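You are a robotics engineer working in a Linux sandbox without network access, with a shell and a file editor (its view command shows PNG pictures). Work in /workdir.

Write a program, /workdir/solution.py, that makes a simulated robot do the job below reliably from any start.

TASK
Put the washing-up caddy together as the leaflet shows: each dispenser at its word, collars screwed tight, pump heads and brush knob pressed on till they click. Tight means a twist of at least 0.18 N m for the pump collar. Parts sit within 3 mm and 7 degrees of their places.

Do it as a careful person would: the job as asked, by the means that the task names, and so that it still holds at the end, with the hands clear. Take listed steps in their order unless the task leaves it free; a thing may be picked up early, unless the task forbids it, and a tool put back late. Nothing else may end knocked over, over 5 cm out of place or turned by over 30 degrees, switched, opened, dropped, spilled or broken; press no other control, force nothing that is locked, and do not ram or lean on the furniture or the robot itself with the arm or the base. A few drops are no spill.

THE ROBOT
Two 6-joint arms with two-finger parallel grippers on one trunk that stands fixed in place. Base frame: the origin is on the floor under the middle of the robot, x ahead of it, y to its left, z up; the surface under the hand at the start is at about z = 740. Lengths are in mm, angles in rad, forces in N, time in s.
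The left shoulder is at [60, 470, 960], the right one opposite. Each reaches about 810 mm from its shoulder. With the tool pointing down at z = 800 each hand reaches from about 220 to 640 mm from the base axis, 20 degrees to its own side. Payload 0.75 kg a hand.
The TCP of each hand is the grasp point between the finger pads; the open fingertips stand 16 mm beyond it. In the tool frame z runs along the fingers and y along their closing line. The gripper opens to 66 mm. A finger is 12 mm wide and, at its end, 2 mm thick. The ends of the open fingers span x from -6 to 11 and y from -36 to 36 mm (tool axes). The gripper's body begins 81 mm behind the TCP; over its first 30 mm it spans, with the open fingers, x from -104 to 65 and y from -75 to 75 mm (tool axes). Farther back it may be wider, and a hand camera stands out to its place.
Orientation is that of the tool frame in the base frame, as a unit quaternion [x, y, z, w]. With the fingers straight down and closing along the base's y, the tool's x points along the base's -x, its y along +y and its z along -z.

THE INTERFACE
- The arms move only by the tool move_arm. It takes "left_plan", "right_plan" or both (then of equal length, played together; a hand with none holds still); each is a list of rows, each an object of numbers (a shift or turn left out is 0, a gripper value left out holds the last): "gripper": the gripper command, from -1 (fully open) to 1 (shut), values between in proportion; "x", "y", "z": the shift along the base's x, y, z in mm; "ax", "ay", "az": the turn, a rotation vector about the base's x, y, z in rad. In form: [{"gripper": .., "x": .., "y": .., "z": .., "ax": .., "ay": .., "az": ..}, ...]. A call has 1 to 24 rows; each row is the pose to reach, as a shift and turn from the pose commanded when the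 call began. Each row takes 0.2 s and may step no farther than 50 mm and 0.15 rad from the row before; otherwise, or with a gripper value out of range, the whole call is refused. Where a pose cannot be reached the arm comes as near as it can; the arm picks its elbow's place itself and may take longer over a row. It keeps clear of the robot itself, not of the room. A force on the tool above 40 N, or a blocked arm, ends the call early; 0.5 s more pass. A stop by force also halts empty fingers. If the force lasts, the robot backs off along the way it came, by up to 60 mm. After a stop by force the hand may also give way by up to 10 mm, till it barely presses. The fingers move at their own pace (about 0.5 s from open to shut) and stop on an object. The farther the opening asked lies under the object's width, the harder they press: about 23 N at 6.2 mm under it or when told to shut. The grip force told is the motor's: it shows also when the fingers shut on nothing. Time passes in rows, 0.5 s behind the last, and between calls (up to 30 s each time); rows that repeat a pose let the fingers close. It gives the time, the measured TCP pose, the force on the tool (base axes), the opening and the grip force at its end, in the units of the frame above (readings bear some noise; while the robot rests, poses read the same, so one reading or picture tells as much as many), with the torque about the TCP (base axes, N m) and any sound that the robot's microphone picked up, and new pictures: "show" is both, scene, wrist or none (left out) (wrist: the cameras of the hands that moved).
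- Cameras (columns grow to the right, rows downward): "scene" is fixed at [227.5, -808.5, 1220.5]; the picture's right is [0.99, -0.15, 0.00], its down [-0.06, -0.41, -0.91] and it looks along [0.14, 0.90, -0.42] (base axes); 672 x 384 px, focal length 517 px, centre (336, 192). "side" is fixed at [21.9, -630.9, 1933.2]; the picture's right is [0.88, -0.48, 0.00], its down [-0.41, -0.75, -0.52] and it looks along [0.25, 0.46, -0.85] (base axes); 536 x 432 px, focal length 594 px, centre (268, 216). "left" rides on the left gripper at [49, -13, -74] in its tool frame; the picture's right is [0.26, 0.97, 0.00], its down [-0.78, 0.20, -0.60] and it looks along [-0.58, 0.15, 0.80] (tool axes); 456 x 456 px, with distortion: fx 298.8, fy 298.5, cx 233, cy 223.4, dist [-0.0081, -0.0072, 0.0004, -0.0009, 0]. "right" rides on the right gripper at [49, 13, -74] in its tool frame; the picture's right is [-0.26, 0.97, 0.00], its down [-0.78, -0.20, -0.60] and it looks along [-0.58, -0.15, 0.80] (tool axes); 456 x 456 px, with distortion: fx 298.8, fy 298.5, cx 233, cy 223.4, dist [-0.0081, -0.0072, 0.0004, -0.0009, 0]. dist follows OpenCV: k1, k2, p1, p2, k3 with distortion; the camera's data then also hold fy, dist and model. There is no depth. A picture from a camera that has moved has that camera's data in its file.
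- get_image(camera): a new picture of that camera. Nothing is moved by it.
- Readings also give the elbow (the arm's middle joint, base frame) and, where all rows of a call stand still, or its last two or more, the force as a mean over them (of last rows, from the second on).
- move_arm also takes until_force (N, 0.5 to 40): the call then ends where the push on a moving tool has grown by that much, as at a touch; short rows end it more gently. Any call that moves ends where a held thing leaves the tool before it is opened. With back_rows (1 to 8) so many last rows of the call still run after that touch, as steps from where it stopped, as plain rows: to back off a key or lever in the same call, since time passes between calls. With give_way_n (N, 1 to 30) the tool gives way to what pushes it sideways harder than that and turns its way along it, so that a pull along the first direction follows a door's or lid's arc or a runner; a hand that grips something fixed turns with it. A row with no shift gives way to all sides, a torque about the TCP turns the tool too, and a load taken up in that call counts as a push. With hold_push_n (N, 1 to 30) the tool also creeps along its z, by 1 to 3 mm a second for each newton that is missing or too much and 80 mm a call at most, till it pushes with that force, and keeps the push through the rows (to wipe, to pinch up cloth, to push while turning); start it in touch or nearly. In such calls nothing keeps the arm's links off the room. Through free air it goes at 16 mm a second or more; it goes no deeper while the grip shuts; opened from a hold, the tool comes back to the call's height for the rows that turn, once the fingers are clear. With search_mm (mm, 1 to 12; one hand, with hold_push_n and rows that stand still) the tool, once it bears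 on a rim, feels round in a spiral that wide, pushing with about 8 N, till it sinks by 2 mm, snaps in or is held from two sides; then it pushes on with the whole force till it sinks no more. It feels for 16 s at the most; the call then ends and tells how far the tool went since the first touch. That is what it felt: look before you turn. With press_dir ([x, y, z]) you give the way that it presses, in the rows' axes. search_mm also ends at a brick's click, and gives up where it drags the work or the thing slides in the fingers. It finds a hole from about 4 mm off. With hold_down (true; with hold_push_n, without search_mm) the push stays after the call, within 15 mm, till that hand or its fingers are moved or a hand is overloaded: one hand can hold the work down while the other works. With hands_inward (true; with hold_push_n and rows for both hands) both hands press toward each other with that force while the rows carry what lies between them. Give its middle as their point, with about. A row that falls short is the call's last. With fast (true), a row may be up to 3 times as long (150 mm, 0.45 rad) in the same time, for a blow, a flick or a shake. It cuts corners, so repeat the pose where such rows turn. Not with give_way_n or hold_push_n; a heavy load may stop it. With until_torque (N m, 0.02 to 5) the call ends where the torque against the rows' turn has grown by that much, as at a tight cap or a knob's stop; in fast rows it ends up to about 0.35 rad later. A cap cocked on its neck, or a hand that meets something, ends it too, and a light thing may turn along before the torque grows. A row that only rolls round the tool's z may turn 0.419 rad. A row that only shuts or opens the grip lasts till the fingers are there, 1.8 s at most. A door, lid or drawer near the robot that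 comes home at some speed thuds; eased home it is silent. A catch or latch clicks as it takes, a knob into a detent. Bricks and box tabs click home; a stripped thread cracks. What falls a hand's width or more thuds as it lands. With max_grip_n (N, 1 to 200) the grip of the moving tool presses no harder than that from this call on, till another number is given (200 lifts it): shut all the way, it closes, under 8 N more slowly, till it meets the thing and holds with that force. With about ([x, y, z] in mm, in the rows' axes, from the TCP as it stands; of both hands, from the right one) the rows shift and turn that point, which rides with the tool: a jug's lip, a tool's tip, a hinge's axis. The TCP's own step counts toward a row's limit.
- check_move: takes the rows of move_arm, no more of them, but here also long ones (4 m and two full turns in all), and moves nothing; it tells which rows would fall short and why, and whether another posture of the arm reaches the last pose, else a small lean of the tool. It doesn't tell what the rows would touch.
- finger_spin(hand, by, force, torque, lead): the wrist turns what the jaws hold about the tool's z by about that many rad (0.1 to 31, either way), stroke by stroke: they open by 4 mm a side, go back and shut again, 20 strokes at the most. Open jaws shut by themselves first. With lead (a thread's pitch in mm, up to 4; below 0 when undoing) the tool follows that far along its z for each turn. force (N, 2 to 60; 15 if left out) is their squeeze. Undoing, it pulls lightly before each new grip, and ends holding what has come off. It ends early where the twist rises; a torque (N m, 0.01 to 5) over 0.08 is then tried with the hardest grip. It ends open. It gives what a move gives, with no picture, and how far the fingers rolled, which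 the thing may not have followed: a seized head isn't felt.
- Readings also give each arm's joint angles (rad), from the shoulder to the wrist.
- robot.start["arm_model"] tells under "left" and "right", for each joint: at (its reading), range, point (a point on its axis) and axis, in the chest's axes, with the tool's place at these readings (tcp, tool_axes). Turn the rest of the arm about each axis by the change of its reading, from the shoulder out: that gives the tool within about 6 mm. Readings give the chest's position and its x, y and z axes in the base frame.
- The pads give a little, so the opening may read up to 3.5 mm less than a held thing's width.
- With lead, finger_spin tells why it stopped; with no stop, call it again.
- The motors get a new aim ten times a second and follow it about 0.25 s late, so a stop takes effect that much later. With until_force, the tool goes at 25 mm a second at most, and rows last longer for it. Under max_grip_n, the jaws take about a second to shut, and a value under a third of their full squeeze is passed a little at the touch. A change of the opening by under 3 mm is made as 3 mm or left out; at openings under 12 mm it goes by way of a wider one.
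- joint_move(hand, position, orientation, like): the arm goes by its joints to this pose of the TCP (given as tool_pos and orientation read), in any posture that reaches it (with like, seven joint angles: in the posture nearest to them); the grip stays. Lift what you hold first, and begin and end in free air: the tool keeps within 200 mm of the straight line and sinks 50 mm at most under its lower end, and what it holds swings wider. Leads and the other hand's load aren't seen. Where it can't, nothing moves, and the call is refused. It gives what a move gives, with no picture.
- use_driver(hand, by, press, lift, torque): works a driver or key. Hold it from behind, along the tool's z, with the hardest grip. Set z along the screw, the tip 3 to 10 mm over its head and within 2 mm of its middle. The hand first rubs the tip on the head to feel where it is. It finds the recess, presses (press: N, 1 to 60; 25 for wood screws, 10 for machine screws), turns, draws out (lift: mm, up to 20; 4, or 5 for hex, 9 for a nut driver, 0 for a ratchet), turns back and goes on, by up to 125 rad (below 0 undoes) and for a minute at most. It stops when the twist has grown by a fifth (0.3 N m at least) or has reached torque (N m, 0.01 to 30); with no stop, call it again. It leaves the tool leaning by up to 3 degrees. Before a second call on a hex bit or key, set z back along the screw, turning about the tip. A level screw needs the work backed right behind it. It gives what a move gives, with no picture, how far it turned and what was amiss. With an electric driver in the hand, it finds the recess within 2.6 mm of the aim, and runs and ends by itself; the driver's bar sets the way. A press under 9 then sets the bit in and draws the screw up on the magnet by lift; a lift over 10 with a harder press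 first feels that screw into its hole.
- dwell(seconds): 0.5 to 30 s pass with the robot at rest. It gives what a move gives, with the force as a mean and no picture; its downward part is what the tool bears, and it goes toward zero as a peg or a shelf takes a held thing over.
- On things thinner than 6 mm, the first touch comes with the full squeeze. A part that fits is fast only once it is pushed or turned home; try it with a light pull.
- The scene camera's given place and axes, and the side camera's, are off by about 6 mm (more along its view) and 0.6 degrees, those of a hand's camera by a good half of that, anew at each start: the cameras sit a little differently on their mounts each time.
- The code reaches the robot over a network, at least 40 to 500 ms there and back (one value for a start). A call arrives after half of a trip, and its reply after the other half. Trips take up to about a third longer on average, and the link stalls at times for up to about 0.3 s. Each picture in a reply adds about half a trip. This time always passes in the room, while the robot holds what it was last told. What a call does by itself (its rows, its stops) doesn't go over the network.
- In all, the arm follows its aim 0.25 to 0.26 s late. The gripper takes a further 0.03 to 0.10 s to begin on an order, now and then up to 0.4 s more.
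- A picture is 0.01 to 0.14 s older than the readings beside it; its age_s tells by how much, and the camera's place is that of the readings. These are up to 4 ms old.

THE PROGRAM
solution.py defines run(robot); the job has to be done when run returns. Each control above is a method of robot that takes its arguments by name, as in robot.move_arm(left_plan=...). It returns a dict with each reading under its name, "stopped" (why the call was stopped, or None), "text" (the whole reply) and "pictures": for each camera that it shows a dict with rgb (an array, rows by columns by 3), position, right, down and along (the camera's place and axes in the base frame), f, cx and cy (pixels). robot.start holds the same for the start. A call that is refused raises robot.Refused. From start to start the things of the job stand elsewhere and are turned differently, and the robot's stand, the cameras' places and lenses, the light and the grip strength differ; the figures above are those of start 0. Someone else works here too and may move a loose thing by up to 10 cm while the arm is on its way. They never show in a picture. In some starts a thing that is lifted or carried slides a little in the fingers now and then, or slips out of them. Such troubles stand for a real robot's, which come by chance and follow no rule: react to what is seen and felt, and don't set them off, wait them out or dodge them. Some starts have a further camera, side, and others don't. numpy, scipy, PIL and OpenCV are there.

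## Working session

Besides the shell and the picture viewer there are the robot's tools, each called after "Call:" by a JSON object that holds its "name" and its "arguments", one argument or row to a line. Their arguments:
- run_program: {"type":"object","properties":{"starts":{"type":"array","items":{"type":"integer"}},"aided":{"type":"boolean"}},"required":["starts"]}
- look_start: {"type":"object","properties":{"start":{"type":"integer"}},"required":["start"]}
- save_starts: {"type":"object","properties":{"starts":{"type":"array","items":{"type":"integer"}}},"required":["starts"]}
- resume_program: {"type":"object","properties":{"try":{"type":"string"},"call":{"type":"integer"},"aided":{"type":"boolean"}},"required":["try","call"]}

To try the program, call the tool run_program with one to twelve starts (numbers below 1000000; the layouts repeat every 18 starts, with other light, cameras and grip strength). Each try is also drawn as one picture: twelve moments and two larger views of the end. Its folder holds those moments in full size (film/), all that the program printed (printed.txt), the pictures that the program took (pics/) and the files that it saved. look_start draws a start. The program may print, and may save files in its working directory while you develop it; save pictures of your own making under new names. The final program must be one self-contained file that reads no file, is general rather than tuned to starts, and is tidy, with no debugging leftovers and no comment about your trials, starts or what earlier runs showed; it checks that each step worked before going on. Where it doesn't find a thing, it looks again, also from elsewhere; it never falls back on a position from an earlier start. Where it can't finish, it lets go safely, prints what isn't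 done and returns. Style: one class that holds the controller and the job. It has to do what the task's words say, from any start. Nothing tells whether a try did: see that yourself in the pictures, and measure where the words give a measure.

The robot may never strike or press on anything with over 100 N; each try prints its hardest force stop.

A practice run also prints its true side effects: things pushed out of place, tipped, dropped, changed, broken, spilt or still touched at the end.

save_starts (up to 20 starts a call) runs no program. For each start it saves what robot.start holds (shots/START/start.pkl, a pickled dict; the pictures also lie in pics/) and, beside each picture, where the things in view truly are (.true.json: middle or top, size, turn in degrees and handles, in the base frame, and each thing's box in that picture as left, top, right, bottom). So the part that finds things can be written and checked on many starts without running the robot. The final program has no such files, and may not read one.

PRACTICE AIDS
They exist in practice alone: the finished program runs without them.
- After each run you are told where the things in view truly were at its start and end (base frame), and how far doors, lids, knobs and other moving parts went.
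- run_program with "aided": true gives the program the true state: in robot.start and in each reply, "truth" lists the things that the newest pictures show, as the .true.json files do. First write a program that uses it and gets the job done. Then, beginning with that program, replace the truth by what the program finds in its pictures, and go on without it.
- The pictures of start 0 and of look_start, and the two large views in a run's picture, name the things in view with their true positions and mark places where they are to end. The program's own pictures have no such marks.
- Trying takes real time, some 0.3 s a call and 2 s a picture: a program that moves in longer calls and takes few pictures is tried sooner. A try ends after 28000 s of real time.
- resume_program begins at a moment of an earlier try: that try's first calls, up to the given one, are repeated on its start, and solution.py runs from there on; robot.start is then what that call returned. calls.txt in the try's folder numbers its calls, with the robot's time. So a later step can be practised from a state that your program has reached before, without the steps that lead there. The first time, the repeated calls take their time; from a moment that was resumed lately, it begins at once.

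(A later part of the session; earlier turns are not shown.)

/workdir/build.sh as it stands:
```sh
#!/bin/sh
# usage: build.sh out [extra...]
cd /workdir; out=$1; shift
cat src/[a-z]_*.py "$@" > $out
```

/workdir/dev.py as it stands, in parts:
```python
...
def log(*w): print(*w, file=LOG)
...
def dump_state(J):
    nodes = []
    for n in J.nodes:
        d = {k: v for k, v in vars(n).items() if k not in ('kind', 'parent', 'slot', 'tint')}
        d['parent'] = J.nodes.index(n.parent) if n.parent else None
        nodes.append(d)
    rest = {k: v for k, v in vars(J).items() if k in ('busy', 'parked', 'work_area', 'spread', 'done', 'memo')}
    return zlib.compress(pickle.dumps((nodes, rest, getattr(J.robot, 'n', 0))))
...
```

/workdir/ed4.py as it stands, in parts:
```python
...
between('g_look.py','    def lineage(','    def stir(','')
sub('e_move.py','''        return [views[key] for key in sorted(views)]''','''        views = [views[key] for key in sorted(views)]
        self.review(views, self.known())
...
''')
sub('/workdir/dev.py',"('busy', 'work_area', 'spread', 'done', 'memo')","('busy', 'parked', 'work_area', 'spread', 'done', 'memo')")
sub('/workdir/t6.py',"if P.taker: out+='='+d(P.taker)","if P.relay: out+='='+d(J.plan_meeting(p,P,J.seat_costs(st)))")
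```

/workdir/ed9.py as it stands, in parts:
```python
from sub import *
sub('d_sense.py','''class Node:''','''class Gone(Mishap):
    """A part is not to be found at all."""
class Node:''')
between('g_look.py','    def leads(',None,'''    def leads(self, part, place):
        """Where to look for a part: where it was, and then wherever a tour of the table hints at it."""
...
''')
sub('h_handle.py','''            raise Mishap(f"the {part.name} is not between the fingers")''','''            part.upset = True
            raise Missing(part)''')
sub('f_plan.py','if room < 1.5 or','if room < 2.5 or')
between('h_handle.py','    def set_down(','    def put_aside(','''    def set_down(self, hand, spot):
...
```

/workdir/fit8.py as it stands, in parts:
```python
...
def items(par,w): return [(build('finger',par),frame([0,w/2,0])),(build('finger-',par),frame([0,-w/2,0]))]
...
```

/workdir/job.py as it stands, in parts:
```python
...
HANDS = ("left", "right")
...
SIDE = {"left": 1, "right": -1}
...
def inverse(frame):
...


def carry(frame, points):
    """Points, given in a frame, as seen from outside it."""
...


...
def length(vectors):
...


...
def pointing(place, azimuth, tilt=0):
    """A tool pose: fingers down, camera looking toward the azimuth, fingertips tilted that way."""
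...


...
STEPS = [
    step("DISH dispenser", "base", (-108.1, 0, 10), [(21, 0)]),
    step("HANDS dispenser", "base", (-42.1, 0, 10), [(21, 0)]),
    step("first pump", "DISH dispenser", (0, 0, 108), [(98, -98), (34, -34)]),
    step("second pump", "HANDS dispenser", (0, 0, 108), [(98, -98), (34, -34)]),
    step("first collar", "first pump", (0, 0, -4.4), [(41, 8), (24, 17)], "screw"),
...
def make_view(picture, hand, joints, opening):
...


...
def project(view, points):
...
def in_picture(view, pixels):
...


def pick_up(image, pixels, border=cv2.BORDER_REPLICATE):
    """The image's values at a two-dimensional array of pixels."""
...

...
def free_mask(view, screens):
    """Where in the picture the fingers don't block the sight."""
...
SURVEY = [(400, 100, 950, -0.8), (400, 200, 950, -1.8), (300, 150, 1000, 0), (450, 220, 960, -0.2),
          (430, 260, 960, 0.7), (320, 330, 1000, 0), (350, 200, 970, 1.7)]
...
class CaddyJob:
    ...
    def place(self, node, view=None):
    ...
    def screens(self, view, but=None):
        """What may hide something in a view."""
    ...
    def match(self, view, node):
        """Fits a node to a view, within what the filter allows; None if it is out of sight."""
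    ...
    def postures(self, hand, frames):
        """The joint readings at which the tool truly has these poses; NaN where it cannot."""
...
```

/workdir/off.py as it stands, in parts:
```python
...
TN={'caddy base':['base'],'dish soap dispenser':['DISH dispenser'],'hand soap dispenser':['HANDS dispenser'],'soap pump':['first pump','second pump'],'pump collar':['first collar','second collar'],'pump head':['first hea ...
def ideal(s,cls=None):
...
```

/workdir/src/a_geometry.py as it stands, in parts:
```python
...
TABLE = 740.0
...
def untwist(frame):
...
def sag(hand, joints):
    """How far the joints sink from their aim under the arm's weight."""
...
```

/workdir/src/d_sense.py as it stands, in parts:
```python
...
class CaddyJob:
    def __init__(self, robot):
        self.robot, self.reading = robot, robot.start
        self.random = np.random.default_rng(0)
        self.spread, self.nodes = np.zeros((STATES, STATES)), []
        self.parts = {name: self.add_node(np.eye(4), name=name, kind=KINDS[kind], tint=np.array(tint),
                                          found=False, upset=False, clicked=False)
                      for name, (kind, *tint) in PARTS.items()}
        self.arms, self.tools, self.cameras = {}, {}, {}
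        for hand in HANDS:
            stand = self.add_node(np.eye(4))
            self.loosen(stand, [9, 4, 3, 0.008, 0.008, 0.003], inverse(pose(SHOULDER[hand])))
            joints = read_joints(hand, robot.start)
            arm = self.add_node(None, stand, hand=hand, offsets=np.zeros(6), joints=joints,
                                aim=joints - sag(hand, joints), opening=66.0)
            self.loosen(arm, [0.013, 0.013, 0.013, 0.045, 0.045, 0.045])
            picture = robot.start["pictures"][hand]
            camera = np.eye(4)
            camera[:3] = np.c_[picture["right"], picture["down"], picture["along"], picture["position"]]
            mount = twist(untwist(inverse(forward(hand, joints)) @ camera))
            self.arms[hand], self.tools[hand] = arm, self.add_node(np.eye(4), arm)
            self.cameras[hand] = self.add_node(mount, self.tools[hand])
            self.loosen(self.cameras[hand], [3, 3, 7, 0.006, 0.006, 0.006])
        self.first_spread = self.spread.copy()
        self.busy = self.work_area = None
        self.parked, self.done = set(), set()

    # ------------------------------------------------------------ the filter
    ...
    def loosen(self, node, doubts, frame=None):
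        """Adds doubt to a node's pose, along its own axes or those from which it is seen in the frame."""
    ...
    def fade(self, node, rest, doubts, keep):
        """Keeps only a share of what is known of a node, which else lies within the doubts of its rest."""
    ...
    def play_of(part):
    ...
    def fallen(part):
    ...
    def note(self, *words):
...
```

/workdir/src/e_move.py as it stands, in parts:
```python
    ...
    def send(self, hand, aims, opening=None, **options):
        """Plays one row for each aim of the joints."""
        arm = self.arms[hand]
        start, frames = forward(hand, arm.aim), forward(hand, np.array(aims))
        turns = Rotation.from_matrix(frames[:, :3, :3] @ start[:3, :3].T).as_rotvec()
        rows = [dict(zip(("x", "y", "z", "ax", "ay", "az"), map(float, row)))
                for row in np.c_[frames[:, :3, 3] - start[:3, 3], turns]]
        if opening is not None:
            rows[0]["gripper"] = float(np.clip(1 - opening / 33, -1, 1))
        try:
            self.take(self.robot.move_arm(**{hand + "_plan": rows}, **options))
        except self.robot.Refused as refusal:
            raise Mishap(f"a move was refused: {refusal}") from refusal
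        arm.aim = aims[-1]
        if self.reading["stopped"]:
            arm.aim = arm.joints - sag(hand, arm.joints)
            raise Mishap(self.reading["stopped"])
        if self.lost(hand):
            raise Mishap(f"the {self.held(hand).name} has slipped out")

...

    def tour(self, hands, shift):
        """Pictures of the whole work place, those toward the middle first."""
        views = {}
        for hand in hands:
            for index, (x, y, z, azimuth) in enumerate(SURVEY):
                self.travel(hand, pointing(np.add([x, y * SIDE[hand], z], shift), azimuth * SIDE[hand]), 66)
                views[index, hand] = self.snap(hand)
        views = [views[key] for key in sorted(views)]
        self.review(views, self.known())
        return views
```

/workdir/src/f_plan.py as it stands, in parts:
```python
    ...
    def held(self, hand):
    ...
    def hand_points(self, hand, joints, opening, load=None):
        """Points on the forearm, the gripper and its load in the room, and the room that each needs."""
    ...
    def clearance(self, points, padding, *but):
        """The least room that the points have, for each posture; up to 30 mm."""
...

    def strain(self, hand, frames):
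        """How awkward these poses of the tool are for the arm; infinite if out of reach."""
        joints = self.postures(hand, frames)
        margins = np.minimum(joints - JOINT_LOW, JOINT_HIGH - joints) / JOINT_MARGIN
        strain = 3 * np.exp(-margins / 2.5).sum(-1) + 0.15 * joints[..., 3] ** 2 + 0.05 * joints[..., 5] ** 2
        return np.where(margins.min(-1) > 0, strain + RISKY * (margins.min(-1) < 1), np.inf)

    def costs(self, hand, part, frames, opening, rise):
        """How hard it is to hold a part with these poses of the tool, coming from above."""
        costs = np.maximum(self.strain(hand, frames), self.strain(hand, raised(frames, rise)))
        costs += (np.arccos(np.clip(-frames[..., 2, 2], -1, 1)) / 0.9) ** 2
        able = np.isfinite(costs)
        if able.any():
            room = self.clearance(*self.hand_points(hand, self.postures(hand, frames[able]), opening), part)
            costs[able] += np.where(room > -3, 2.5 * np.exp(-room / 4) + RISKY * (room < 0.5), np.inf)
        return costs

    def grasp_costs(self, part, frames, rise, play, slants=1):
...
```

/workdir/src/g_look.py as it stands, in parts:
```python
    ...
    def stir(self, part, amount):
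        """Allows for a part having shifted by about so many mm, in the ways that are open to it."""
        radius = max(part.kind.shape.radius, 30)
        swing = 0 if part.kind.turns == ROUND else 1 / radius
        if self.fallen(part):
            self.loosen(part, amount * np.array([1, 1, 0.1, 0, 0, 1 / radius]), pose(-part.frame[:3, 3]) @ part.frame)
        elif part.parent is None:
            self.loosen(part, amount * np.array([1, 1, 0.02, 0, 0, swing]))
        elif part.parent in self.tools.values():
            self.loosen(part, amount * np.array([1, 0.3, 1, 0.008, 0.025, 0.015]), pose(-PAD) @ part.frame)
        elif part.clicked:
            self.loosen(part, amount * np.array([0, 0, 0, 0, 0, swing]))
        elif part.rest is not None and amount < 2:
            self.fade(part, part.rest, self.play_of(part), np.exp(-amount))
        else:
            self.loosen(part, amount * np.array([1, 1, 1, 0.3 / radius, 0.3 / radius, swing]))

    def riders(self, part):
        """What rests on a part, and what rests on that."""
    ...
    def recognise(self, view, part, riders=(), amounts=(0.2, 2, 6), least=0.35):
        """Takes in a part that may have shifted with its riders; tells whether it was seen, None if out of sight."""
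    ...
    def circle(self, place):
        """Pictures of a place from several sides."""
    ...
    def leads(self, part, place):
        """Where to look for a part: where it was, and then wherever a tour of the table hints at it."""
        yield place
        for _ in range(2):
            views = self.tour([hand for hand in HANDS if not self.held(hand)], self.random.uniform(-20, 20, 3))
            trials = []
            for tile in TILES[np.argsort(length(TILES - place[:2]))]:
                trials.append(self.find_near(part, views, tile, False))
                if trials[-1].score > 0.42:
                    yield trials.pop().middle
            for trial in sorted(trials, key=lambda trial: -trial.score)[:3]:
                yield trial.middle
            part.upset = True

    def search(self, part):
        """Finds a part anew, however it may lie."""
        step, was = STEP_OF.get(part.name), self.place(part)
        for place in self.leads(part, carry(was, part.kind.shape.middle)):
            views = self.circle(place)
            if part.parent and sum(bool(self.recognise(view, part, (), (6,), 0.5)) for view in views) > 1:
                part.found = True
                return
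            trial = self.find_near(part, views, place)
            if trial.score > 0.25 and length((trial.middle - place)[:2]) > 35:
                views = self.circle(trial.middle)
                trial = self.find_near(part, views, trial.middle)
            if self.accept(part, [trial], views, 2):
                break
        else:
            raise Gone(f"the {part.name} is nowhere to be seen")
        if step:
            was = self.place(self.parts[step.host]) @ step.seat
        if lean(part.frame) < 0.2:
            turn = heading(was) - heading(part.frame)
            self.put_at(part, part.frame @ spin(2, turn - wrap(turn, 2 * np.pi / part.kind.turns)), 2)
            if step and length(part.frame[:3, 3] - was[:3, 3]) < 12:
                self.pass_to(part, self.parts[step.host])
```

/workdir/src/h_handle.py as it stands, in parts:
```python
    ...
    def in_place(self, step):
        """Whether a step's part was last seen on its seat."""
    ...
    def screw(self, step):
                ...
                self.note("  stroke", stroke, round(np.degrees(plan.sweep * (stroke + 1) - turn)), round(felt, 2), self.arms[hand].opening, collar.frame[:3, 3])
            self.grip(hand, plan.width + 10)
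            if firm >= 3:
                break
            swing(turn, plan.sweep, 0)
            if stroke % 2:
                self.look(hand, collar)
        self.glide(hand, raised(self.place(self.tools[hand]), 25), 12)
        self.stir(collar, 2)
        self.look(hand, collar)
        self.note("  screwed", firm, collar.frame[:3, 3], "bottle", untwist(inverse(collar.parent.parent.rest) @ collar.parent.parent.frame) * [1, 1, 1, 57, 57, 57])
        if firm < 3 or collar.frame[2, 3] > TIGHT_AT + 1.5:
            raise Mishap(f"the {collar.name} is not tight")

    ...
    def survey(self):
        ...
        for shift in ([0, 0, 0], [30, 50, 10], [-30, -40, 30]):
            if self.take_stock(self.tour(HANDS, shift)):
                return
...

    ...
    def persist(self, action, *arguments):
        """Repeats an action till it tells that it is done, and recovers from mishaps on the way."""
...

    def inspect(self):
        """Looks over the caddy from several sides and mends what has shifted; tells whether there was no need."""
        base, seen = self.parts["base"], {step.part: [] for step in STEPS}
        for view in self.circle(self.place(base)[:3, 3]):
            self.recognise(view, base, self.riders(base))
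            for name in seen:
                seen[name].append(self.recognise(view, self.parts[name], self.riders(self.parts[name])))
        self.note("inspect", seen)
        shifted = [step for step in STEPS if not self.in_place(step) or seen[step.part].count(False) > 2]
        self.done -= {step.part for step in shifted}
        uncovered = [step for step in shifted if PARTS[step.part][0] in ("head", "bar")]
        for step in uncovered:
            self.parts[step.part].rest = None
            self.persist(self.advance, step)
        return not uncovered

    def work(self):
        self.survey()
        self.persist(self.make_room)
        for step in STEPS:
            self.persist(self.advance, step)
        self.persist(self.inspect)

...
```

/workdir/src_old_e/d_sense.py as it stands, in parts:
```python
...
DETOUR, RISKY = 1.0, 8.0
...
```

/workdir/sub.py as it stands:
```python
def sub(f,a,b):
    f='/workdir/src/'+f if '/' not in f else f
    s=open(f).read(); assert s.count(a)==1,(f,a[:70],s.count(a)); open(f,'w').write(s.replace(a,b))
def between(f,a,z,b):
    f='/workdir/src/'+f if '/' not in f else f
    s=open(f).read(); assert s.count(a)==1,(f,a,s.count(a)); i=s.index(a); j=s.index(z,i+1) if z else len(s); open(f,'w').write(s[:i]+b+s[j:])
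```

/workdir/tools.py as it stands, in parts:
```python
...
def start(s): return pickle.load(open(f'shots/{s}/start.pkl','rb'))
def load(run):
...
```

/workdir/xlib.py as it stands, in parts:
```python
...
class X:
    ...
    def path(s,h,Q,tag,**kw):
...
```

View /workdir/v/a.png

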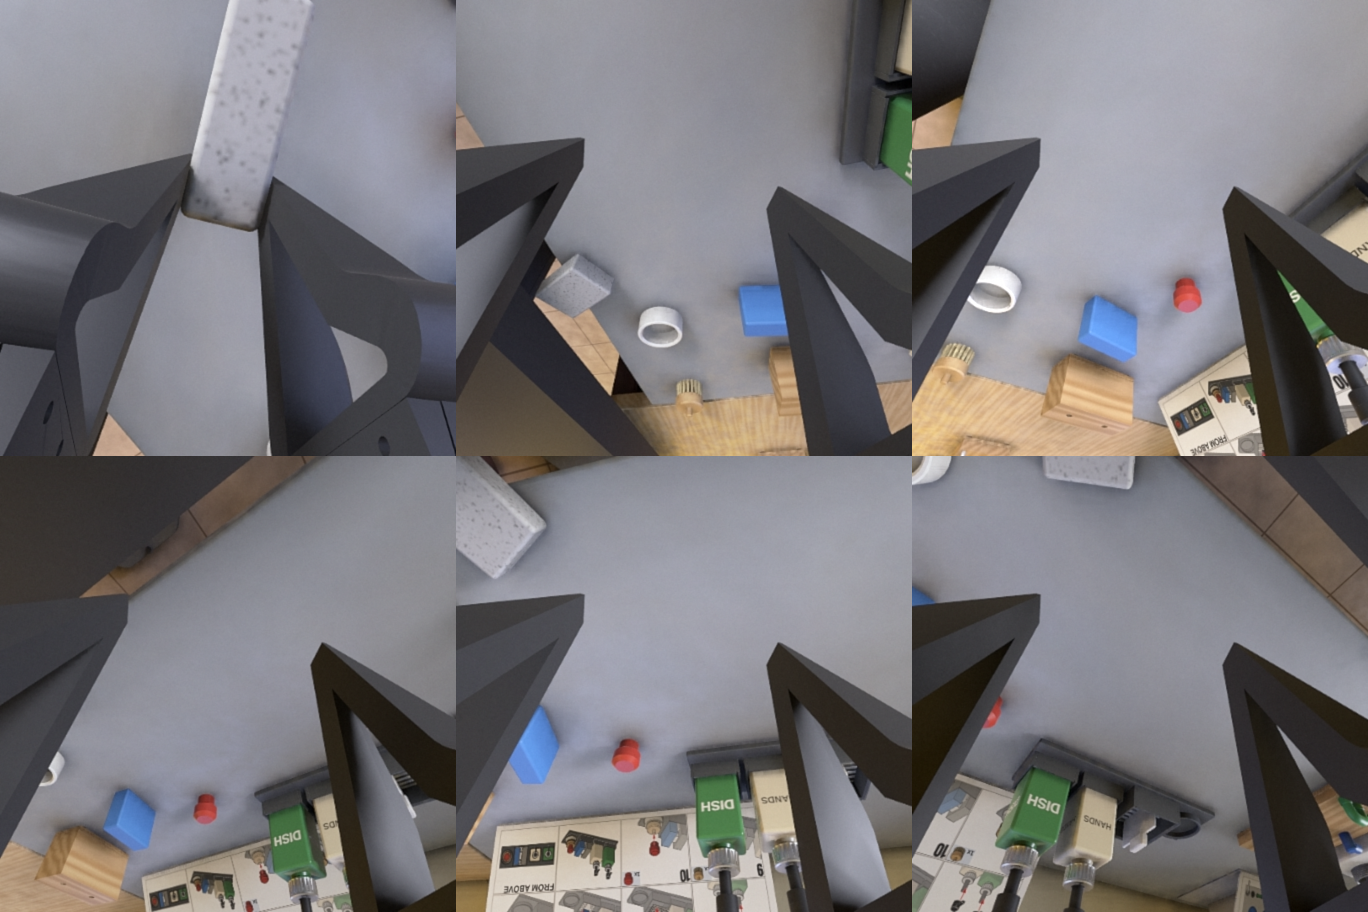

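```bash
cd /workdir && export OMP_NUM_THREADS=1 OPENBLAS_NUM_THREADS=1 && python - <<'E'
from off import *
import re
for f in sorted(glob.glob('runs/0[23]*/log.txt')):
    run=f.split('/')[1]
    if run.startswith('031') or not os.path.exists(f'runs/{run}/log.pkl'): continue
    L=open(f).read().split('\n'); cur=None; slid=0; out=[]
    try: R={r['n']:r for r in pickle.load(open(f'runs/{run}/log.pkl','rb'))}
    except Exception as e: continue
    for i,l in enumerate(L):
        m=re.match(r'plan (.*) (left|right) ',l)
        if m: cur=m[1]; hand=m[2]; slid=0; held=False
        if l.startswith('  width') and cur: held=True
        if l.startswith('==') or l.startswith('  stroke'): held=False
        m=re.match(r'  see (.*?) \[(.*?)\] \[.*?\] \[(.*)\]',l)
        if m and cur and held and m[1]==cur:
            v=np.array(m[3].split(),float)
            if length(v[:3])>4 and len(m[2].split())>1: slid=length(v[:3]); out.append(f'slide {cur} {v[:3].round(0)}')
        m=re.match(r'  !! (\d+) .*left the tool',l)
        if m:
            n=int(m[1]); T=[(t['centre'],t['tilt']) for k in range(n,n+14) if k in R for t in R[k].get('truth') or [] if cur in TN.get(t['name'],[])]
            out.append(f'DROP {cur} at {np.round(R[n][hand+"_tool_pos"])} -> {T[-1:] }')
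    if out: print(run,' | '.join(out))
E
```

```text
025_start1 DROP first collar at [432. 209. 870.] -> [([444.0, 216.0, 858.0], 7)] | DROP first collar at [425. 226. 869.] -> [([437.0, 221.0, 856.0], 2)] | DROP first collar at [441. 209. 864.] -> [([425.0, 229.0, 859.0], 9)] | DROP first collar at [426. 229. 868.] -> [([434.0, 218.0, 855.0], 0)] | DROP first collar at [438. 217. 868.] -> [([461.0, 215.0, 861.0], 14)]
025_start5 DROP second collar at [ 432. -105.  868.] -> [([414.0, -167.0, 855.0], 0)] | DROP second collar at [410. -83. 869.] -> [([414.0, -167.0, 855.0], 0)] | DROP second collar at [409. -97. 869.] -> [([414.0, -166.0, 855.0], 0)] | DROP second collar at [ 432. -105.  868.] -> [([418.0, -154.0, 855.0], 0)] | DROP second collar at [425. -87. 870.] -> [([418.0, -154.0, 855.0], 0)] | DROP second collar at [442. -75. 871.] -> [([418.0, -154.0, 855.0], 0)]
027_start1 DROP first collar at [433. 209. 871.] -> [([410.0, 231.0, 863.0], 15)] | DROP first collar at [431. 224. 872.] -> [([408.0, 210.0, 863.0], 14)] | DROP first collar at [414. 232. 872.] -> [([407.0, 232.0, 864.0], 16)] | DROP first collar at [414. 208. 874.] -> [([424.0, 358.0, 765.0], 90)]
028_start12 slide knob [ 3. -1.  8.] | slide knob [-1. -0.  6.]
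028_start3 slide pumice [1. 4. 3.] | slide pumice [1. 9. 3.] | slide pumice [ 0. 12.  4.] | slide pumice [ 0. 18. 11.]
030_start26 DROP brush at [491. -92. 852.] -> [([495.0, -92.0, 787.0], 29)]
030_start28 slide soap [ -1. -10.   0.]
030_start29 DROP dish at [ 324. -276.  797.] -> [([321.0, -280.0, 752.0], 0)] | slide dish [ -1.  -2. -29.] | slide dish [-8. -2. -2.] | slide dish [ 2.  2. -9.]
030_start32 slide soap [ 1.  5. -1.] | slide knob [-3.  5.  1.]
030_start34 slide pumice [ 0. -4. -3.]
030_start35 DROP pumice at [596. 164. 951.] -> [([603.0, 151.0, 775.0], 90)] | slide pumice [  1. -20. -18.] | slide pumice [3. 5. 8.] | slide pumice [ 1.  8. 11.]
032_start36 slide first collar [ 3. -3.  1.]
032_start37 slide grid [-0. -0. -4.]
032_start38 DROP HANDS dispenser at [403. 240. 880.] -> [([414.0, 307.0, 765.0], 90)] | slide pumice [-0. -2. -6.] | DROP pumice at [329. 128. 980.] -> [([217.0, 47.0, 752.0], 90)]
032_start40 slide soap [ 1. 11.  3.] | slide soap [ 0. 10.  5.] | slide soap [ 0. 13. 11.]
032_start42 slide grid [-0.  0. -4.] | DROP brush at [ 454. -192.  848.] -> [([422.0, -252.0, 764.0], 0)]
032_start43 slide pumice [ 9. -3.  3.] | slide pumice [-6. -2.  4.] | slide pumice [24. -2.  7.] | slide pumice [ 2.  2. -7.] | slide pumice [ -3. -10. -13.]
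032_start44 slide grid [-0. -3. -3.]
032_start46 DROP DISH dispenser at [568. 407. 879.] -> [([565.0, 402.0, 794.0], 0)] | slide brush [-0.  0. -4.]
032_start47 slide soap [1. 9. 1.] | DROP soap at [ 461. -136.  922.] -> [([581.0, -160.0, 752.0], 90)] | DROP brush at [ 484. -193.  845.] -> [([474.0, -214.0, 798.0], 0)]
```

```bash
cd /workdir && export OMP_NUM_THREADS=1 OPENBLAS_NUM_THREADS=1 && cat > t34.py <<'E'
from off import *
J=ideal(2); st=tools.start(2)
X,Y=np.meshgrid(np.arange(200,740,40),np.arange(-480,500,40),indexing='ij'); P=np.c_[X.ravel(),Y.ravel(),np.full(X.size,750.)]
def cover(L):
    tot=np.zeros(len(P))
    for hand in HANDS:
        for x,y,z,a in L:
            fr=pointing([x,y*SIDE[hand],z],a*SIDE[hand]); q=J.postures(hand,fr[None])[0]
            if np.isnan(q[0]): print('unreachable',hand,x,y,z,a); continue
            p=st['pictures'][hand]; v=make_view(dict(p,rgb=np.zeros((456,456,3),np.uint8)),hand,q,66.)
            cam=J.place(J.cameras[hand],v); loc=carry(inverse(cam),P); u=project(v,loc)
            m=free_mask(v,J.screens(v)[:1]); m=cv2.erode(m,np.ones((25,25)),borderValue=0)
            ok=in_picture(v,u)&(pick_up(m,u[None])[0]>0.5)&(length(loc)<480)
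            tot+=ok
    return tot.reshape(X.shape).astype(int)
print(cover(SURVEY))
print(cover(SURVEY+eval(sys.argv[1])))
E
python t34.py "[(260,60,950,-1.2),(260,260,950,-1.2),(260,400,950,-1.4)]"
```

```text
[[1 1 1 1 0 0 0 1 1 1 0 0 0 0 0 1 1 1 0 0 0 1 1 1 1]
 [2 1 1 1 2 2 2 2 2 1 1 1 0 0 1 1 2 2 2 2 2 1 1 1 2]
 [2 2 2 4 3 2 2 3 2 2 2 1 2 1 2 2 2 3 2 2 3 3 2 2 2]
 [3 3 4 4 4 3 3 4 2 2 3 6 6 6 3 2 2 4 3 3 4 4 3 3 3]
 [2 4 4 4 4 4 4 4 4 3 4 5 6 6 4 3 3 4 3 4 4 4 4 3 2]
 [1 2 1 3 2 3 4 4 4 4 3 4 2 4 3 4 4 4 4 3 2 2 2 2 1]
 [0 1 3 3 3 4 6 5 4 5 4 3 4 3 4 5 4 5 6 3 3 3 2 1 0]
 [1 2 3 3 3 5 6 5 4 5 5 5 4 5 5 5 4 5 6 5 3 3 3 2 1]
 [2 3 3 3 5 5 6 5 6 4 4 2 2 2 4 3 6 5 6 5 3 3 3 2 2]
 [2 3 2 2 2 3 4 6 5 3 3 2 2 2 3 3 5 6 3 3 2 2 2 3 2]
 [1 2 2 2 2 2 3 2 4 3 1 2 2 2 2 4 3 2 2 2 2 2 2 2 1]
 [1 1 1 1 1 1 1 1 1 2 2 2 2 2 1 2 1 1 1 1 0 1 1 1 1]
 [1 1 1 1 1 1 1 1 1 1 2 2 2 2 2 1 1 1 1 1 1 1 1 1 1]
 [0 0 1 0 1 1 1 1 1 1 1 1 2 1 1 1 1 1 1 1 1 1 1 0 0]]
[[ 1  1  2  2  0  0  1  2  1  1  0  1  2  1  1  1  1  2  1  0  0  2  2  1  1]
 [ 2  1  2  2  3  4  4  4  4  2  3  3  2  2  3  2  4  4  4  4  3  2  2  1  2]
 [ 2  3  3  5  5  5  5  6  5  6  7  5  6  5  7  6  5  6  5  5  5  4  3  3  2]
 [ 3  4  5  5  6  6  6  7  5  6  8 10 10 10  8  6  5  7  6  6  6  5  4  4  3]
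 [ 3  5  5  6  6  6  7  7  8  7  8  9 10 10  8  7  7  7  6  6  6  6  5  4  3]
 [ 2  3  2  4  3  5  6  6  8  8  6  7  4  7  6  8  8  6  6  5  3  3  3  3  2]
 [ 0  2  4  3  4  5  6  7  7  9  7  4  6  5  7  9  6  7  6  4  4  3  3  2  0]
 [ 1  2  4  3  4  6  6  6  6  8  8  6  6  6  8  7  6  6  6  6  3  3  4  2  1]
 [ 2  3  3  3  5  6  6  5  7  5  6  3  2  3  6  4  7  5  6  6  3  3  3  2  2]
 [ 2  3  2  2  2  3  4  6  5  3  3  2  2  2  3  3  5  6  3  3  2  2  2  3  2]
 [ 1  2  2  2  2  2  3  2  4  3  1  2  2  2  2  4  3  2  2  2  2  2  2  2  1]
 [ 1  1  1  1  1  1  1  1  1  2  2  2  2  2  1  2  1  1  1  1  0  1  1  1  1]
 [ 1  1  1  1  1  1  1  1  1  1  2  2  2  2  2  1  1  1  1  1  1  1  1  1  1]
 [ 0  0  1  0  1  1  1  1  1  1  1  1  2  1  1  1  1  1  1  1  1  1  1  0  0]]
```

```bash
cd /workdir && export OMP_NUM_THREADS=1 OPENBLAS_NUM_THREADS=1 && python t34.py "[(230,60,980,-1.6),(230,200,980,-2.0),(300,300,980,-2.6)]" | tail -14;  python t34.py "[(190,120,990,-1.0),(190,300,990,-1.3),(520,150,990,0)]" | tail -16; grep -n "def pointing" -A8 src/a_geometry.py
```

```text
[[1 2 2 2 0 1 3 4 4 5 5 4 4 4 5 4 4 4 3 1 0 2 2 2 1]
 [2 1 2 2 3 3 4 5 5 5 5 5 4 4 5 5 5 5 4 3 3 2 2 1 2]
 [2 2 2 5 4 3 4 6 5 5 6 5 6 5 6 4 4 6 4 3 4 4 2 2 2]
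 [3 3 4 4 5 4 5 7 5 5 5 8 8 8 5 5 5 7 5 4 5 4 3 3 3]
 [2 4 4 4 4 5 5 7 7 7 7 7 8 8 7 7 6 7 4 5 4 4 4 3 2]
 [1 2 1 3 2 3 5 7 6 7 6 6 4 6 6 7 6 7 5 3 2 2 2 2 1]
 [0 1 3 3 3 4 6 6 5 5 6 5 6 5 4 5 4 6 6 3 3 3 2 1 0]
 [1 2 3 3 3 5 6 5 4 5 5 5 6 5 5 5 4 5 6 5 3 3 3 2 1]
 [2 3 3 3 5 5 6 5 6 4 4 2 2 3 4 3 6 5 6 5 3 3 3 2 2]
 [2 3 2 2 2 3 4 6 5 3 3 2 2 2 3 3 5 6 3 3 2 2 2 3 2]
 [1 2 2 2 2 2 3 2 4 3 1 2 2 2 2 4 3 2 2 2 2 2 2 2 1]
 [1 1 1 1 1 1 1 1 1 2 2 2 2 2 1 2 1 1 1 1 0 1 1 1 1]
 [1 1 1 1 1 1 1 1 1 1 2 2 2 2 2 1 1 1 1 1 1 1 1 1 1]
 [0 0 1 0 1 1 1 1 1 1 1 1 2 1 1 1 1 1 1 1 1 1 1 0 0]]
unreachable left 520 150 990 0
unreachable right 520 150 990 0
[[1 1 1 1 1 1 1 2 3 3 2 2 4 2 2 3 3 2 1 1 1 1 1 1 1]
 [2 1 1 2 3 3 3 4 4 4 4 4 4 3 4 3 4 4 3 3 3 2 1 1 2]
 [2 2 3 5 4 4 4 5 5 5 5 4 5 4 5 5 5 5 4 3 4 4 2 2 2]
 [3 3 5 5 5 4 5 6 5 5 6 9 8 9 6 5 5 6 5 4 5 5 4 3 3]
 [2 4 5 5 5 5 5 5 6 5 6 8 8 9 6 5 5 5 4 4 5 5 4 3 2]
 [1 2 1 4 3 3 5 5 4 5 5 6 4 6 5 5 4 5 4 3 3 3 2 2 1]
 [0 1 3 3 4 4 6 6 4 5 4 4 6 4 4 5 4 6 6 3 4 3 2 1 0]
 [1 2 3 3 4 5 6 6 4 5 5 5 6 5 5 5 4 6 6 5 3 3 3 2 1]
 [2 3 3 3 5 5 6 5 6 4 4 2 2 2 4 3 6 5 6 5 3 3 3 2 2]
 [2 3 2 2 2 3 4 6 5 3 3 2 2 2 3 3 5 6 3 3 2 2 2 3 2]
 [1 2 2 2 2 2 3 2 4 3 1 2 2 2 2 4 3 2 2 2 2 2 2 2 1]
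 [1 1 1 1 1 1 1 1 1 2 2 2 2 2 1 2 1 1 1 1 0 1 1 1 1]
 [1 1 1 1 1 1 1 1 1 1 2 2 2 2 2 1 1 1 1 1 1 1 1 1 1]
 [0 0 1 0 1 1 1 1 1 1 1 1 2 1 1 1 1 1 1 1 1 1 1 0 0]]
108:def pointing(place, azimuth, tilt=0):
109-    """A tool pose: fingers down, camera looking toward the azimuth, fingertips tilted that way."""
110-    return pose(place) @ spin(2, azimuth) @ spin(1, np.pi - tilt)
111-
112-
113-# ---------------------------------------------------------------- the arms
114-
115-SHOULDER = {hand: np.array([60.0, 470.0 * SIDE[hand], 960.0]) for hand in HANDS}
116-UPPER_ARM, FOREARM, TOOL = np.array([59.55, 0, 300.0]), 300.0, 199.8
```

```bash
cd /workdir && cp -r src src_old_g && python - <<'E'
from sub import *
# 1 inspect
between('h_handle.py','    def inspect(self):','    def work(self):','''    def inspect(self):
        """Looks over the caddy from several sides; turns back a head that is askew, and notes what is astray."""
        base, seen = self.parts["base"], {step.part: [] for step in STEPS}
        for view in self.circle(self.place(base)[:3, 3]):
            self.recognise(view, base, self.riders(base))
            for name, verdicts in seen.items():
                verdicts.append(self.recognise(view, self.parts[name], self.riders(self.parts[name]), (0.2,)))
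        self.note("inspect", seen)
        for step in STEPS:
            part = self.parts[step.part]
            if seen[step.part].count(False) > 1 and not any(seen[step.part]):
                self.done.remove(step.part)
            elif part.clicked and not self.in_place(step):
                self.done.remove(step.part)
                part.rest = None
                self.persist(self.advance, step)
        return True

''')
# 2 stir
sub('g_look.py','''        elif part.rest is not None and amount < 2:
            self.fade(part, part.rest, self.play_of(part), np.exp(-amount))
''','''        elif part.rest is not None:
            self.fade(part, part.rest, self.play_of(part) * np.clip(amount ** 2, 1, 4), np.exp(-amount))
''')
sub('h_handle.py','''        self.stir(collar, 2)
''','''        self.loosen(collar, [0.5, 0.5, 2, 0, 0, 0])
''')
# 3 planner
sub('f_plan.py','''        able = np.isfinite(costs)
        if able.any():
            room = self.clearance(*self.hand_points(hand, self.postures(hand, frames[able]), opening), part)
            costs[able] += np.where(room > -3, 2.5 * np.exp(-room / 4) + RISKY * (room < 0.5), np.inf)
        return costs
''','''        for bump in self.bumps:
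            costs += RISKY * (length(untwist(inverse(bump) @ frames) * [1, 1, 1, 250, 250, 250]) < 150)
        able = np.isfinite(costs)
        if able.any():
            points, padding = self.hand_points(hand, self.postures(hand, frames[able]), opening)
            if self.fallen(part):
                points, padding = np.hstack([points, points - 70 * frames[able, None, :3, 2]]), np.tile(padding, 2)
            room = self.clearance(points, padding, part)
            costs[able] += np.where(room > -3, 2.5 * np.exp(-room / 4) + RISKY * (room < 0.5), np.inf)
            costs[able] += RISKY / 2 * self.trespass(points)
        return costs
''')
sub('f_plan.py','''    def strain(self''','''    def trespass(self, points):
        """Whether, in each posture, points come low down beside the job's parts, where other things may stand."""
        left, right = self.work_area[..., 1].max() + 110, self.work_area[..., 1].min() - 110
        return (((points[..., 1] > left) | (points[..., 1] < right)) & (points[..., 2] < TABLE + 160)).any(-1)

    def strain(self''')
sub('d_sense.py','''        self.parked, self.done = set(), set()
''','''        self.parked, self.done, self.bumps = set(), set(), []
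''')
sub('e_move.py','''            arm.aim = arm.joints - sag(hand, arm.joints)
            raise''','''            arm.aim = arm.joints - sag(hand, arm.joints)
            if not self.held(hand):
                self.bumps.append(self.place(self.tools[hand]))
            raise''')
# 4 search
sub('d_sense.py','''TILES =''','''FRINGE = [(300, 300, 980, -2.6), (230, 200, 980, -2.0), (230, 60, 980, -1.6)]
TILES =''')
sub('e_move.py','''    def tour(self, hands, shift):''','''    def tour(self, hands, stops, shift):''')
sub('e_move.py','''enumerate(SURVEY)''','''enumerate(stops)''')
sub('h_handle.py','''self.tour(HANDS, shift)''','''self.tour(HANDS, SURVEY, shift)''')
sub('g_look.py','''            views = self.tour([hand for hand in HANDS if not self.held(hand)], self.random.uniform(-20, 20, 3))
''','''            hands = [hand for hand in HANDS if not self.held(hand)]
            views = self.tour(hands, FRINGE + SURVEY, self.random.uniform(-20, 20, 3))
''')
sub('g_look.py','''            if trial.score > 0.25 and length((trial.middle - place)[:2]) > 35:''','''            if length((trial.middle - place)[:2]) > 35:''')
E
sed -n 1,112p src/a_geometry.py
```

```text
"""Puts the washing-up caddy together as its leaflet shows.

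The outlines of the parts are fitted to the pictures of the hand cameras. One Kalman filter
holds the places of all parts and the errors of both arms, so every look also calibrates the
arm that takes it. Lengths are in mm, angles in rad; a pose is a 4 x 4 matrix.
"""
from contextlib import contextmanager, suppress
from functools import lru_cache
from types import SimpleNamespace as Record

import cv2
import numpy as np
from scipy.spatial.transform import Rotation

cv2.setNumThreads(1)

TABLE = 740.0
UP = np.array([0.0, 0, 1])
HANDS = ("left", "right")
OTHER = {"left": "right", "right": "left"}
SIDE = {"left": 1, "right": -1}


# ---------------------------------------------------------------- poses

def pose(shift=(0, 0, 0), turn=(0, 0, 0)):
    """The pose, or stack of poses, with this shift and rotation vector."""
    shift, turn = np.broadcast_arrays(np.asarray(shift, float), np.asarray(turn, float))
    out = np.tile(np.eye(4), shift.shape[:-1] + (1, 1))
    matrices = Rotation.from_rotvec(turn.reshape(-1, 3).copy()).as_matrix()
    out[..., :3, :3] = matrices.reshape(shift.shape + (3,))
    out[..., :3, 3] = shift
    return out


def spin(axis, angle):
    """A turn, or stack of turns, about the x (0), y (1) or z (2) axis."""
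    out = np.tile(np.eye(4), np.shape(angle) + (1, 1))
    i, j = (axis + 1) % 3, (axis + 2) % 3
    out[..., i, i] = out[..., j, j] = np.cos(angle)
    out[..., j, i], out[..., i, j] = np.sin(angle), -np.sin(angle)
    return out


def twist(step):
    return pose(step[..., :3], step[..., 3:])


def untwist(frame):
    return np.r_[frame[:3, 3], Rotation.from_matrix(frame[:3, :3]).as_rotvec()]


def inverse(frame):
    return np.linalg.inv(frame)


def carry(frame, points):
    """Points, given in a frame, as seen from outside it."""
    points = np.asarray(points, float)
    if frame.ndim == 2:
        return points @ frame[:3, :3].T + frame[:3, 3]
    return points @ frame[..., :3, :3].swapaxes(-1, -2) + frame[..., None, :3, 3]


def adjoint(frame):
    """Maps a small motion, given in a frame, to the same motion as seen from outside it."""
    turn = frame[:3, :3]
    return np.block([[turn, np.cross(frame[:3, 3], turn.T).T], [np.zeros((3, 3)), turn]])


def raised(frame, height):
    return pose([0, 0, height]) @ frame


def heading(frame):
    return np.arctan2(frame[1, 0], frame[0, 0])


def lean(frame):
    return np.arccos(np.clip(frame[..., 2, 2], -1, 1))


def way_up(frame):
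    """The room's z as seen from a frame, rounded."""
    return frame[2, :3].round(2) if lean(frame) > 0.12 else UP


def stands(frame):
    return lean(frame) < 0.06 and frame[2, 3] < TABLE + 3


def upright(frame, height=TABLE):
    return pose([frame[0, 3], frame[1, 3], height], [0, 0, heading(frame)])


def length(vectors):
    return np.linalg.norm(vectors, axis=-1)


def unit(vectors):
    return vectors / np.maximum(length(vectors), 1e-9)[..., None]


def wrap(angle, period=2 * np.pi):
    return (angle + period / 2) % period - period / 2


def pointing(place, azimuth, tilt=0):
    """A tool pose: fingers down, camera looking toward the azimuth, fingertips tilted that way."""
    return pose(place) @ spin(2, azimuth) @ spin(1, np.pi - tilt)
```

```bash
cd /workdir && grep -h "MISHAP" runs/0[23]*/log.txt | sed 's/[0-9]\+/N/g' | cut -c1-200 | sort | uniq -c | sort -rn | head -30
```

```text
     13 MISHAP stopped in row N (left hand): the held thing left the tool; the commanded pose is now the measured one
     11 MISHAP stopped in row N (right hand): the held thing left the tool; the commanded pose is now the measured one
      9 MISHAP there is no way to take the soap
      8 MISHAP the pumice does not go in
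      7 MISHAP out of reach
      7 MISHAP no free way
      6 MISHAP the knob did not click
      5 MISHAP the knob is nowhere to be seen
      5 MISHAP the brush is nowhere to be seen
      5 MISHAP the HANDS dispenser is not between the fingers
      4 MISHAP there is no way to take the second collar
      4 MISHAP the first pump is not where it was
      4 MISHAP the first head is not between the fingers
      4 MISHAP the first head did not click
      4 MISHAP the first collar is not where it was
      4 MISHAP stopped in row N (left hand): the force on the tool passed its limit at N N (the readings are from after the stop); the commanded pose is now the measured one
      3 MISHAP the first head is not where it was
      3 MISHAP the DISH dispenser is nowhere to be seen
      2 MISHAP the soap has slid too far in the fingers
      2 MISHAP the second head is not where it was
      2 MISHAP the second collar is not where it was
      2 MISHAP the second collar has slipped out
      2 MISHAP the grid has slipped out
      2 MISHAP the first pump is nowhere to be seen
      2 MISHAP the first pump has slipped out
      2 MISHAP the first head does not go in
      2 MISHAP the first collar is not between the fingers
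      2 MISHAP the first collar does not go down
      2 MISHAP the dish has slipped out
      1 MISHAP there is no way to take the first collar
```

```bash
cd /workdir && export OMP_NUM_THREADS=1 OPENBLAS_NUM_THREADS=1 && python - <<'E'
from sub import *
sub('f_plan.py','''            costs += RISKY * (length(untwist(inverse(bump) @ frames) * [1, 1, 1, 250, 250, 250]) < 150)
''','''            costs += RISKY * (length(length((frames - bump) * [1, 1, 1, 1 / 150])) < 1)
''')
sub('e_move.py','''            if not self.held(hand):
                self.bumps''','''            if "left the tool" not in self.reading["stopped"]:
                self.bumps''')
sub('/workdir/dev.py',"'done', 'memo')","'done', 'memo', 'bumps')")
E
cat t6.py; cat t30.py; grep -n "MISHAP" runs/032_*/log.txt | cut -c1-130
```

```text
from off import *
from multiprocessing import Pool
def d(P):
    t=np.degrees(np.arctan2(-P.grasp[2,0],-P.grasp[2,2])); sk=np.degrees(wrap(azimuth_of(P.meet)-azimuth_of(P.grasp)))
    return f'{P.hand[0]}{t:.0f}'+(f's{sk:.0f}' if abs(sk)>1 else '')+('R' if abs(P.meet[2,1])>.1 else '')
def one(s):
    J=ideal(s); t0=time.time(); out=f'{s:2d} tidy:'
    for n in J.parts:
        if not J.parts[n].found: J.put_at(J.parts[n],pose([700,-600,740]),1); out+=' ('+n+'?)'
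    for n in ('first pump','second pump'): J.parts[n].parent=J.add_node(np.eye(4)) if n=='first pump' else J.parts['first pump'].parent
    for _ in range(5):
        st,sh=J.in_the_way()
        if not st: break
        p=J.parts[st.part]
        try:
            P=J.plan(st,True,sh); p.frame=P.spot; out+=f' {p.name}:{d(P)}({P.cost:.1f})'
        except Mishap: out+=' '+p.name+' FAIL'; break
    out+=f' {time.time()-t0:.0f}s\n   '
    for st in STEPS:
        p=J.parts[st.part]; n=p.name
        try:
            P=J.plan(st); out+=f' {n.split()[-1][:3]}:{d(P)}'
            if P.relay: out+='='+d(J.plan_meeting(p,P,J.seat_costs(st)))
            if P.spot is not None:
                p.frame=P.spot; Q=J.plan(st); out+=f'>{d(Q)}'+('!' if Q.spot is not None else '')
            out+=f'({P.cost:.1f})'
        except Mishap: out+=' '+n+' FAIL'
        J.lodge(p,J.parts[st.host],st.seat); J.done.add(n)
        if st.finish=='screw':
            try: P=J.plan_strokes(p); out+=f'[{d(P)}/{np.degrees(P.sweep):.0f}]'
            except Mishap: out+='[FAIL]'
    return out+f' {time.time()-t0:.0f}s'
for o in Pool(2).imap(one,eval(sys.argv[1]) if sys.argv[1:] else range(18)): print(o,flush=True)
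from off import *
from multiprocessing import Pool
def d(P,F):
    T=F@P.grasp
    return f'{P.hand[0]}{np.degrees(np.arctan2(-T[2,0],-T[2,2])):.0f}/w{P.width:.0f}'
def one(a):
    s,i,ri=a; rnd=np.random.default_rng(hash(a)%2**32)
    J=ideal(s); t0=time.time()
    for n in J.parts:
        if not J.parts[n].found: J.put_at(J.parts[n],pose([700,-600,740]),1)
    for h in HOLES.values(): J.lodge(J.parts[h.part],J.parts[h.host],h.seat)
    for st in STEPS[:i]: J.lodge(J.parts[st.part],J.parts[st.host],st.seat); J.done.add(st.part)
    st=STEPS[i]; p=J.parts[st.part]; a0=J.place(p)[:3,3]; a1=(J.place(J.parts[st.host])@st.seat)[:3,3]
    own,tip=p.kind.rests[ri]
    while 1:
        F=spin(2,rnd.uniform(0,6.3))@spin(1,tip)@spin(2,own)@pose(-p.kind.shape.middle); w=rnd.uniform()
        F=pose([*(a0*w+a1*(1-w))[:2]+rnd.normal(0,30,2),TABLE-carry(F,p.kind.skin)[:,2].min()])@F
        if J.clearance(carry(F,p.kind.skin),np.zeros(1),p)>4.5: break
    J.put_at(p,F,1); out=f'{s} {p.name} rest {np.degrees(p.kind.rests[ri]).round()} at {F[:2,3].round()} '
    try:
        P=J.plan(st); out+=d(P,F)
        if P.relay:
            Q=J.plan_meeting(p,P,J.seat_costs(st)); out+=f' = {d(Q,np.eye(4))} z{Q.spot[2,3]:.0f} ({Q.cost:.1f})'
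        if P.spot is not None: out+=' > '+d(P,P.spot)
        out+=f' cost {P.cost:.1f}'
    except Mishap: out+=' FAIL'
    return out+f' {time.time()-t0:.0f}s'
seed=int(sys.argv[1]); r=np.random.default_rng(seed)
A=[(int(r.integers(17)),i,ri) for i in eval(sys.argv[2]) for ri in range(1,len(KINDS[PARTS[STEPS[i].part][0]].rests))]
for o in Pool(2).imap(one,A): print(o,flush=True)
runs/032_start36/log.txt:221:MISHAP the first collar does not go down
runs/032_start36/log.txt:261:MISHAP the first collar does not go down
runs/032_start38/log.txt:72:MISHAP stopped in row 5 (left hand): the held thing left the tool; the commanded pose is now the measu
runs/032_start38/log.txt:90:MISHAP stopped in row 5 (left hand): the force on the tool passed its limit at 49 N (the readings are 
runs/032_start38/log.txt:95:MISHAP stopped in row 4 (left hand): the force on the tool passed its limit at 53 N (the readings are 
runs/032_start38/log.txt:100:MISHAP stopped in row 4 (left hand): the force on the tool passed its limit at 50 N (the readings are
runs/032_start38/log.txt:566:MISHAP stopped in row 8 (left hand): the held thing left the tool; the commanded pose is now the meas
runs/032_start38/log.txt:674:MISHAP the pumice is nowhere to be seen
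runs/032_start40/log.txt:701:MISHAP the soap has slid too far in the fingers
runs/032_start41/log.txt:407:MISHAP the first head is not where it was
runs/032_start42/log.txt:690:MISHAP stopped in row 8 (right hand): the held thing left the tool; the commanded pose is now the mea
runs/032_start42/log.txt:707:MISHAP the brush is not where it was
runs/032_start43/log.txt:1004:MISHAP the pumice does not go in
runs/032_start43/log.txt:1065:MISHAP the pumice does not go in
runs/032_start43/log.txt:1126:MISHAP the pumice does not go in
runs/032_start43/log.txt:1187:MISHAP the pumice does not go in
runs/032_start43/log.txt:1327:MISHAP there is no way to take the soap
runs/032_start43/log.txt:1329:MISHAP there is no way to take the soap
runs/032_start43/log.txt:1331:MISHAP there is no way to take the soap
runs/032_start43/log.txt:1333:MISHAP there is no way to take the soap
runs/032_start43/log.txt:1335:MISHAP there is no way to take the soap
runs/032_start43/log.txt:1337:MISHAP there is no way to take the soap
runs/032_start43/log.txt:1339:MISHAP there is no way to take the soap
runs/032_start43/log.txt:1341:MISHAP there is no way to take the soap
runs/032_start43/log.txt:1342:MISHAP there is no way to take the soap
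runs/032_start43/log.txt:1343:MISHAP no free way
runs/032_start43/log.txt:1344:MISHAP no free way
runs/032_start43/log.txt:1345:MISHAP no free way
runs/032_start43/log.txt:1346:MISHAP no free way
runs/032_start43/log.txt:1347:MISHAP no free way
runs/032_start43/log.txt:1348:MISHAP no free way
runs/032_start43/log.txt:1349:MISHAP no free way
runs/032_start44/log.txt:434:MISHAP the first head is not where it was
runs/032_start45/log.txt:50:MISHAP the knob is not where it was
runs/032_start46/log.txt:68:MISHAP stopped in row 5 (left hand): the held thing left the tool; the commanded pose is now the measu
runs/032_start46/log.txt:243:MISHAP the first collar is not where it was
runs/032_start47/log.txt:614:MISHAP stopped in row 12 (right hand): the held thing left the tool; the commanded pose is now the me
runs/032_start47/log.txt:729:MISHAP stopped in row 11 (right hand): the held thing left the tool; the commanded pose is now the me
```

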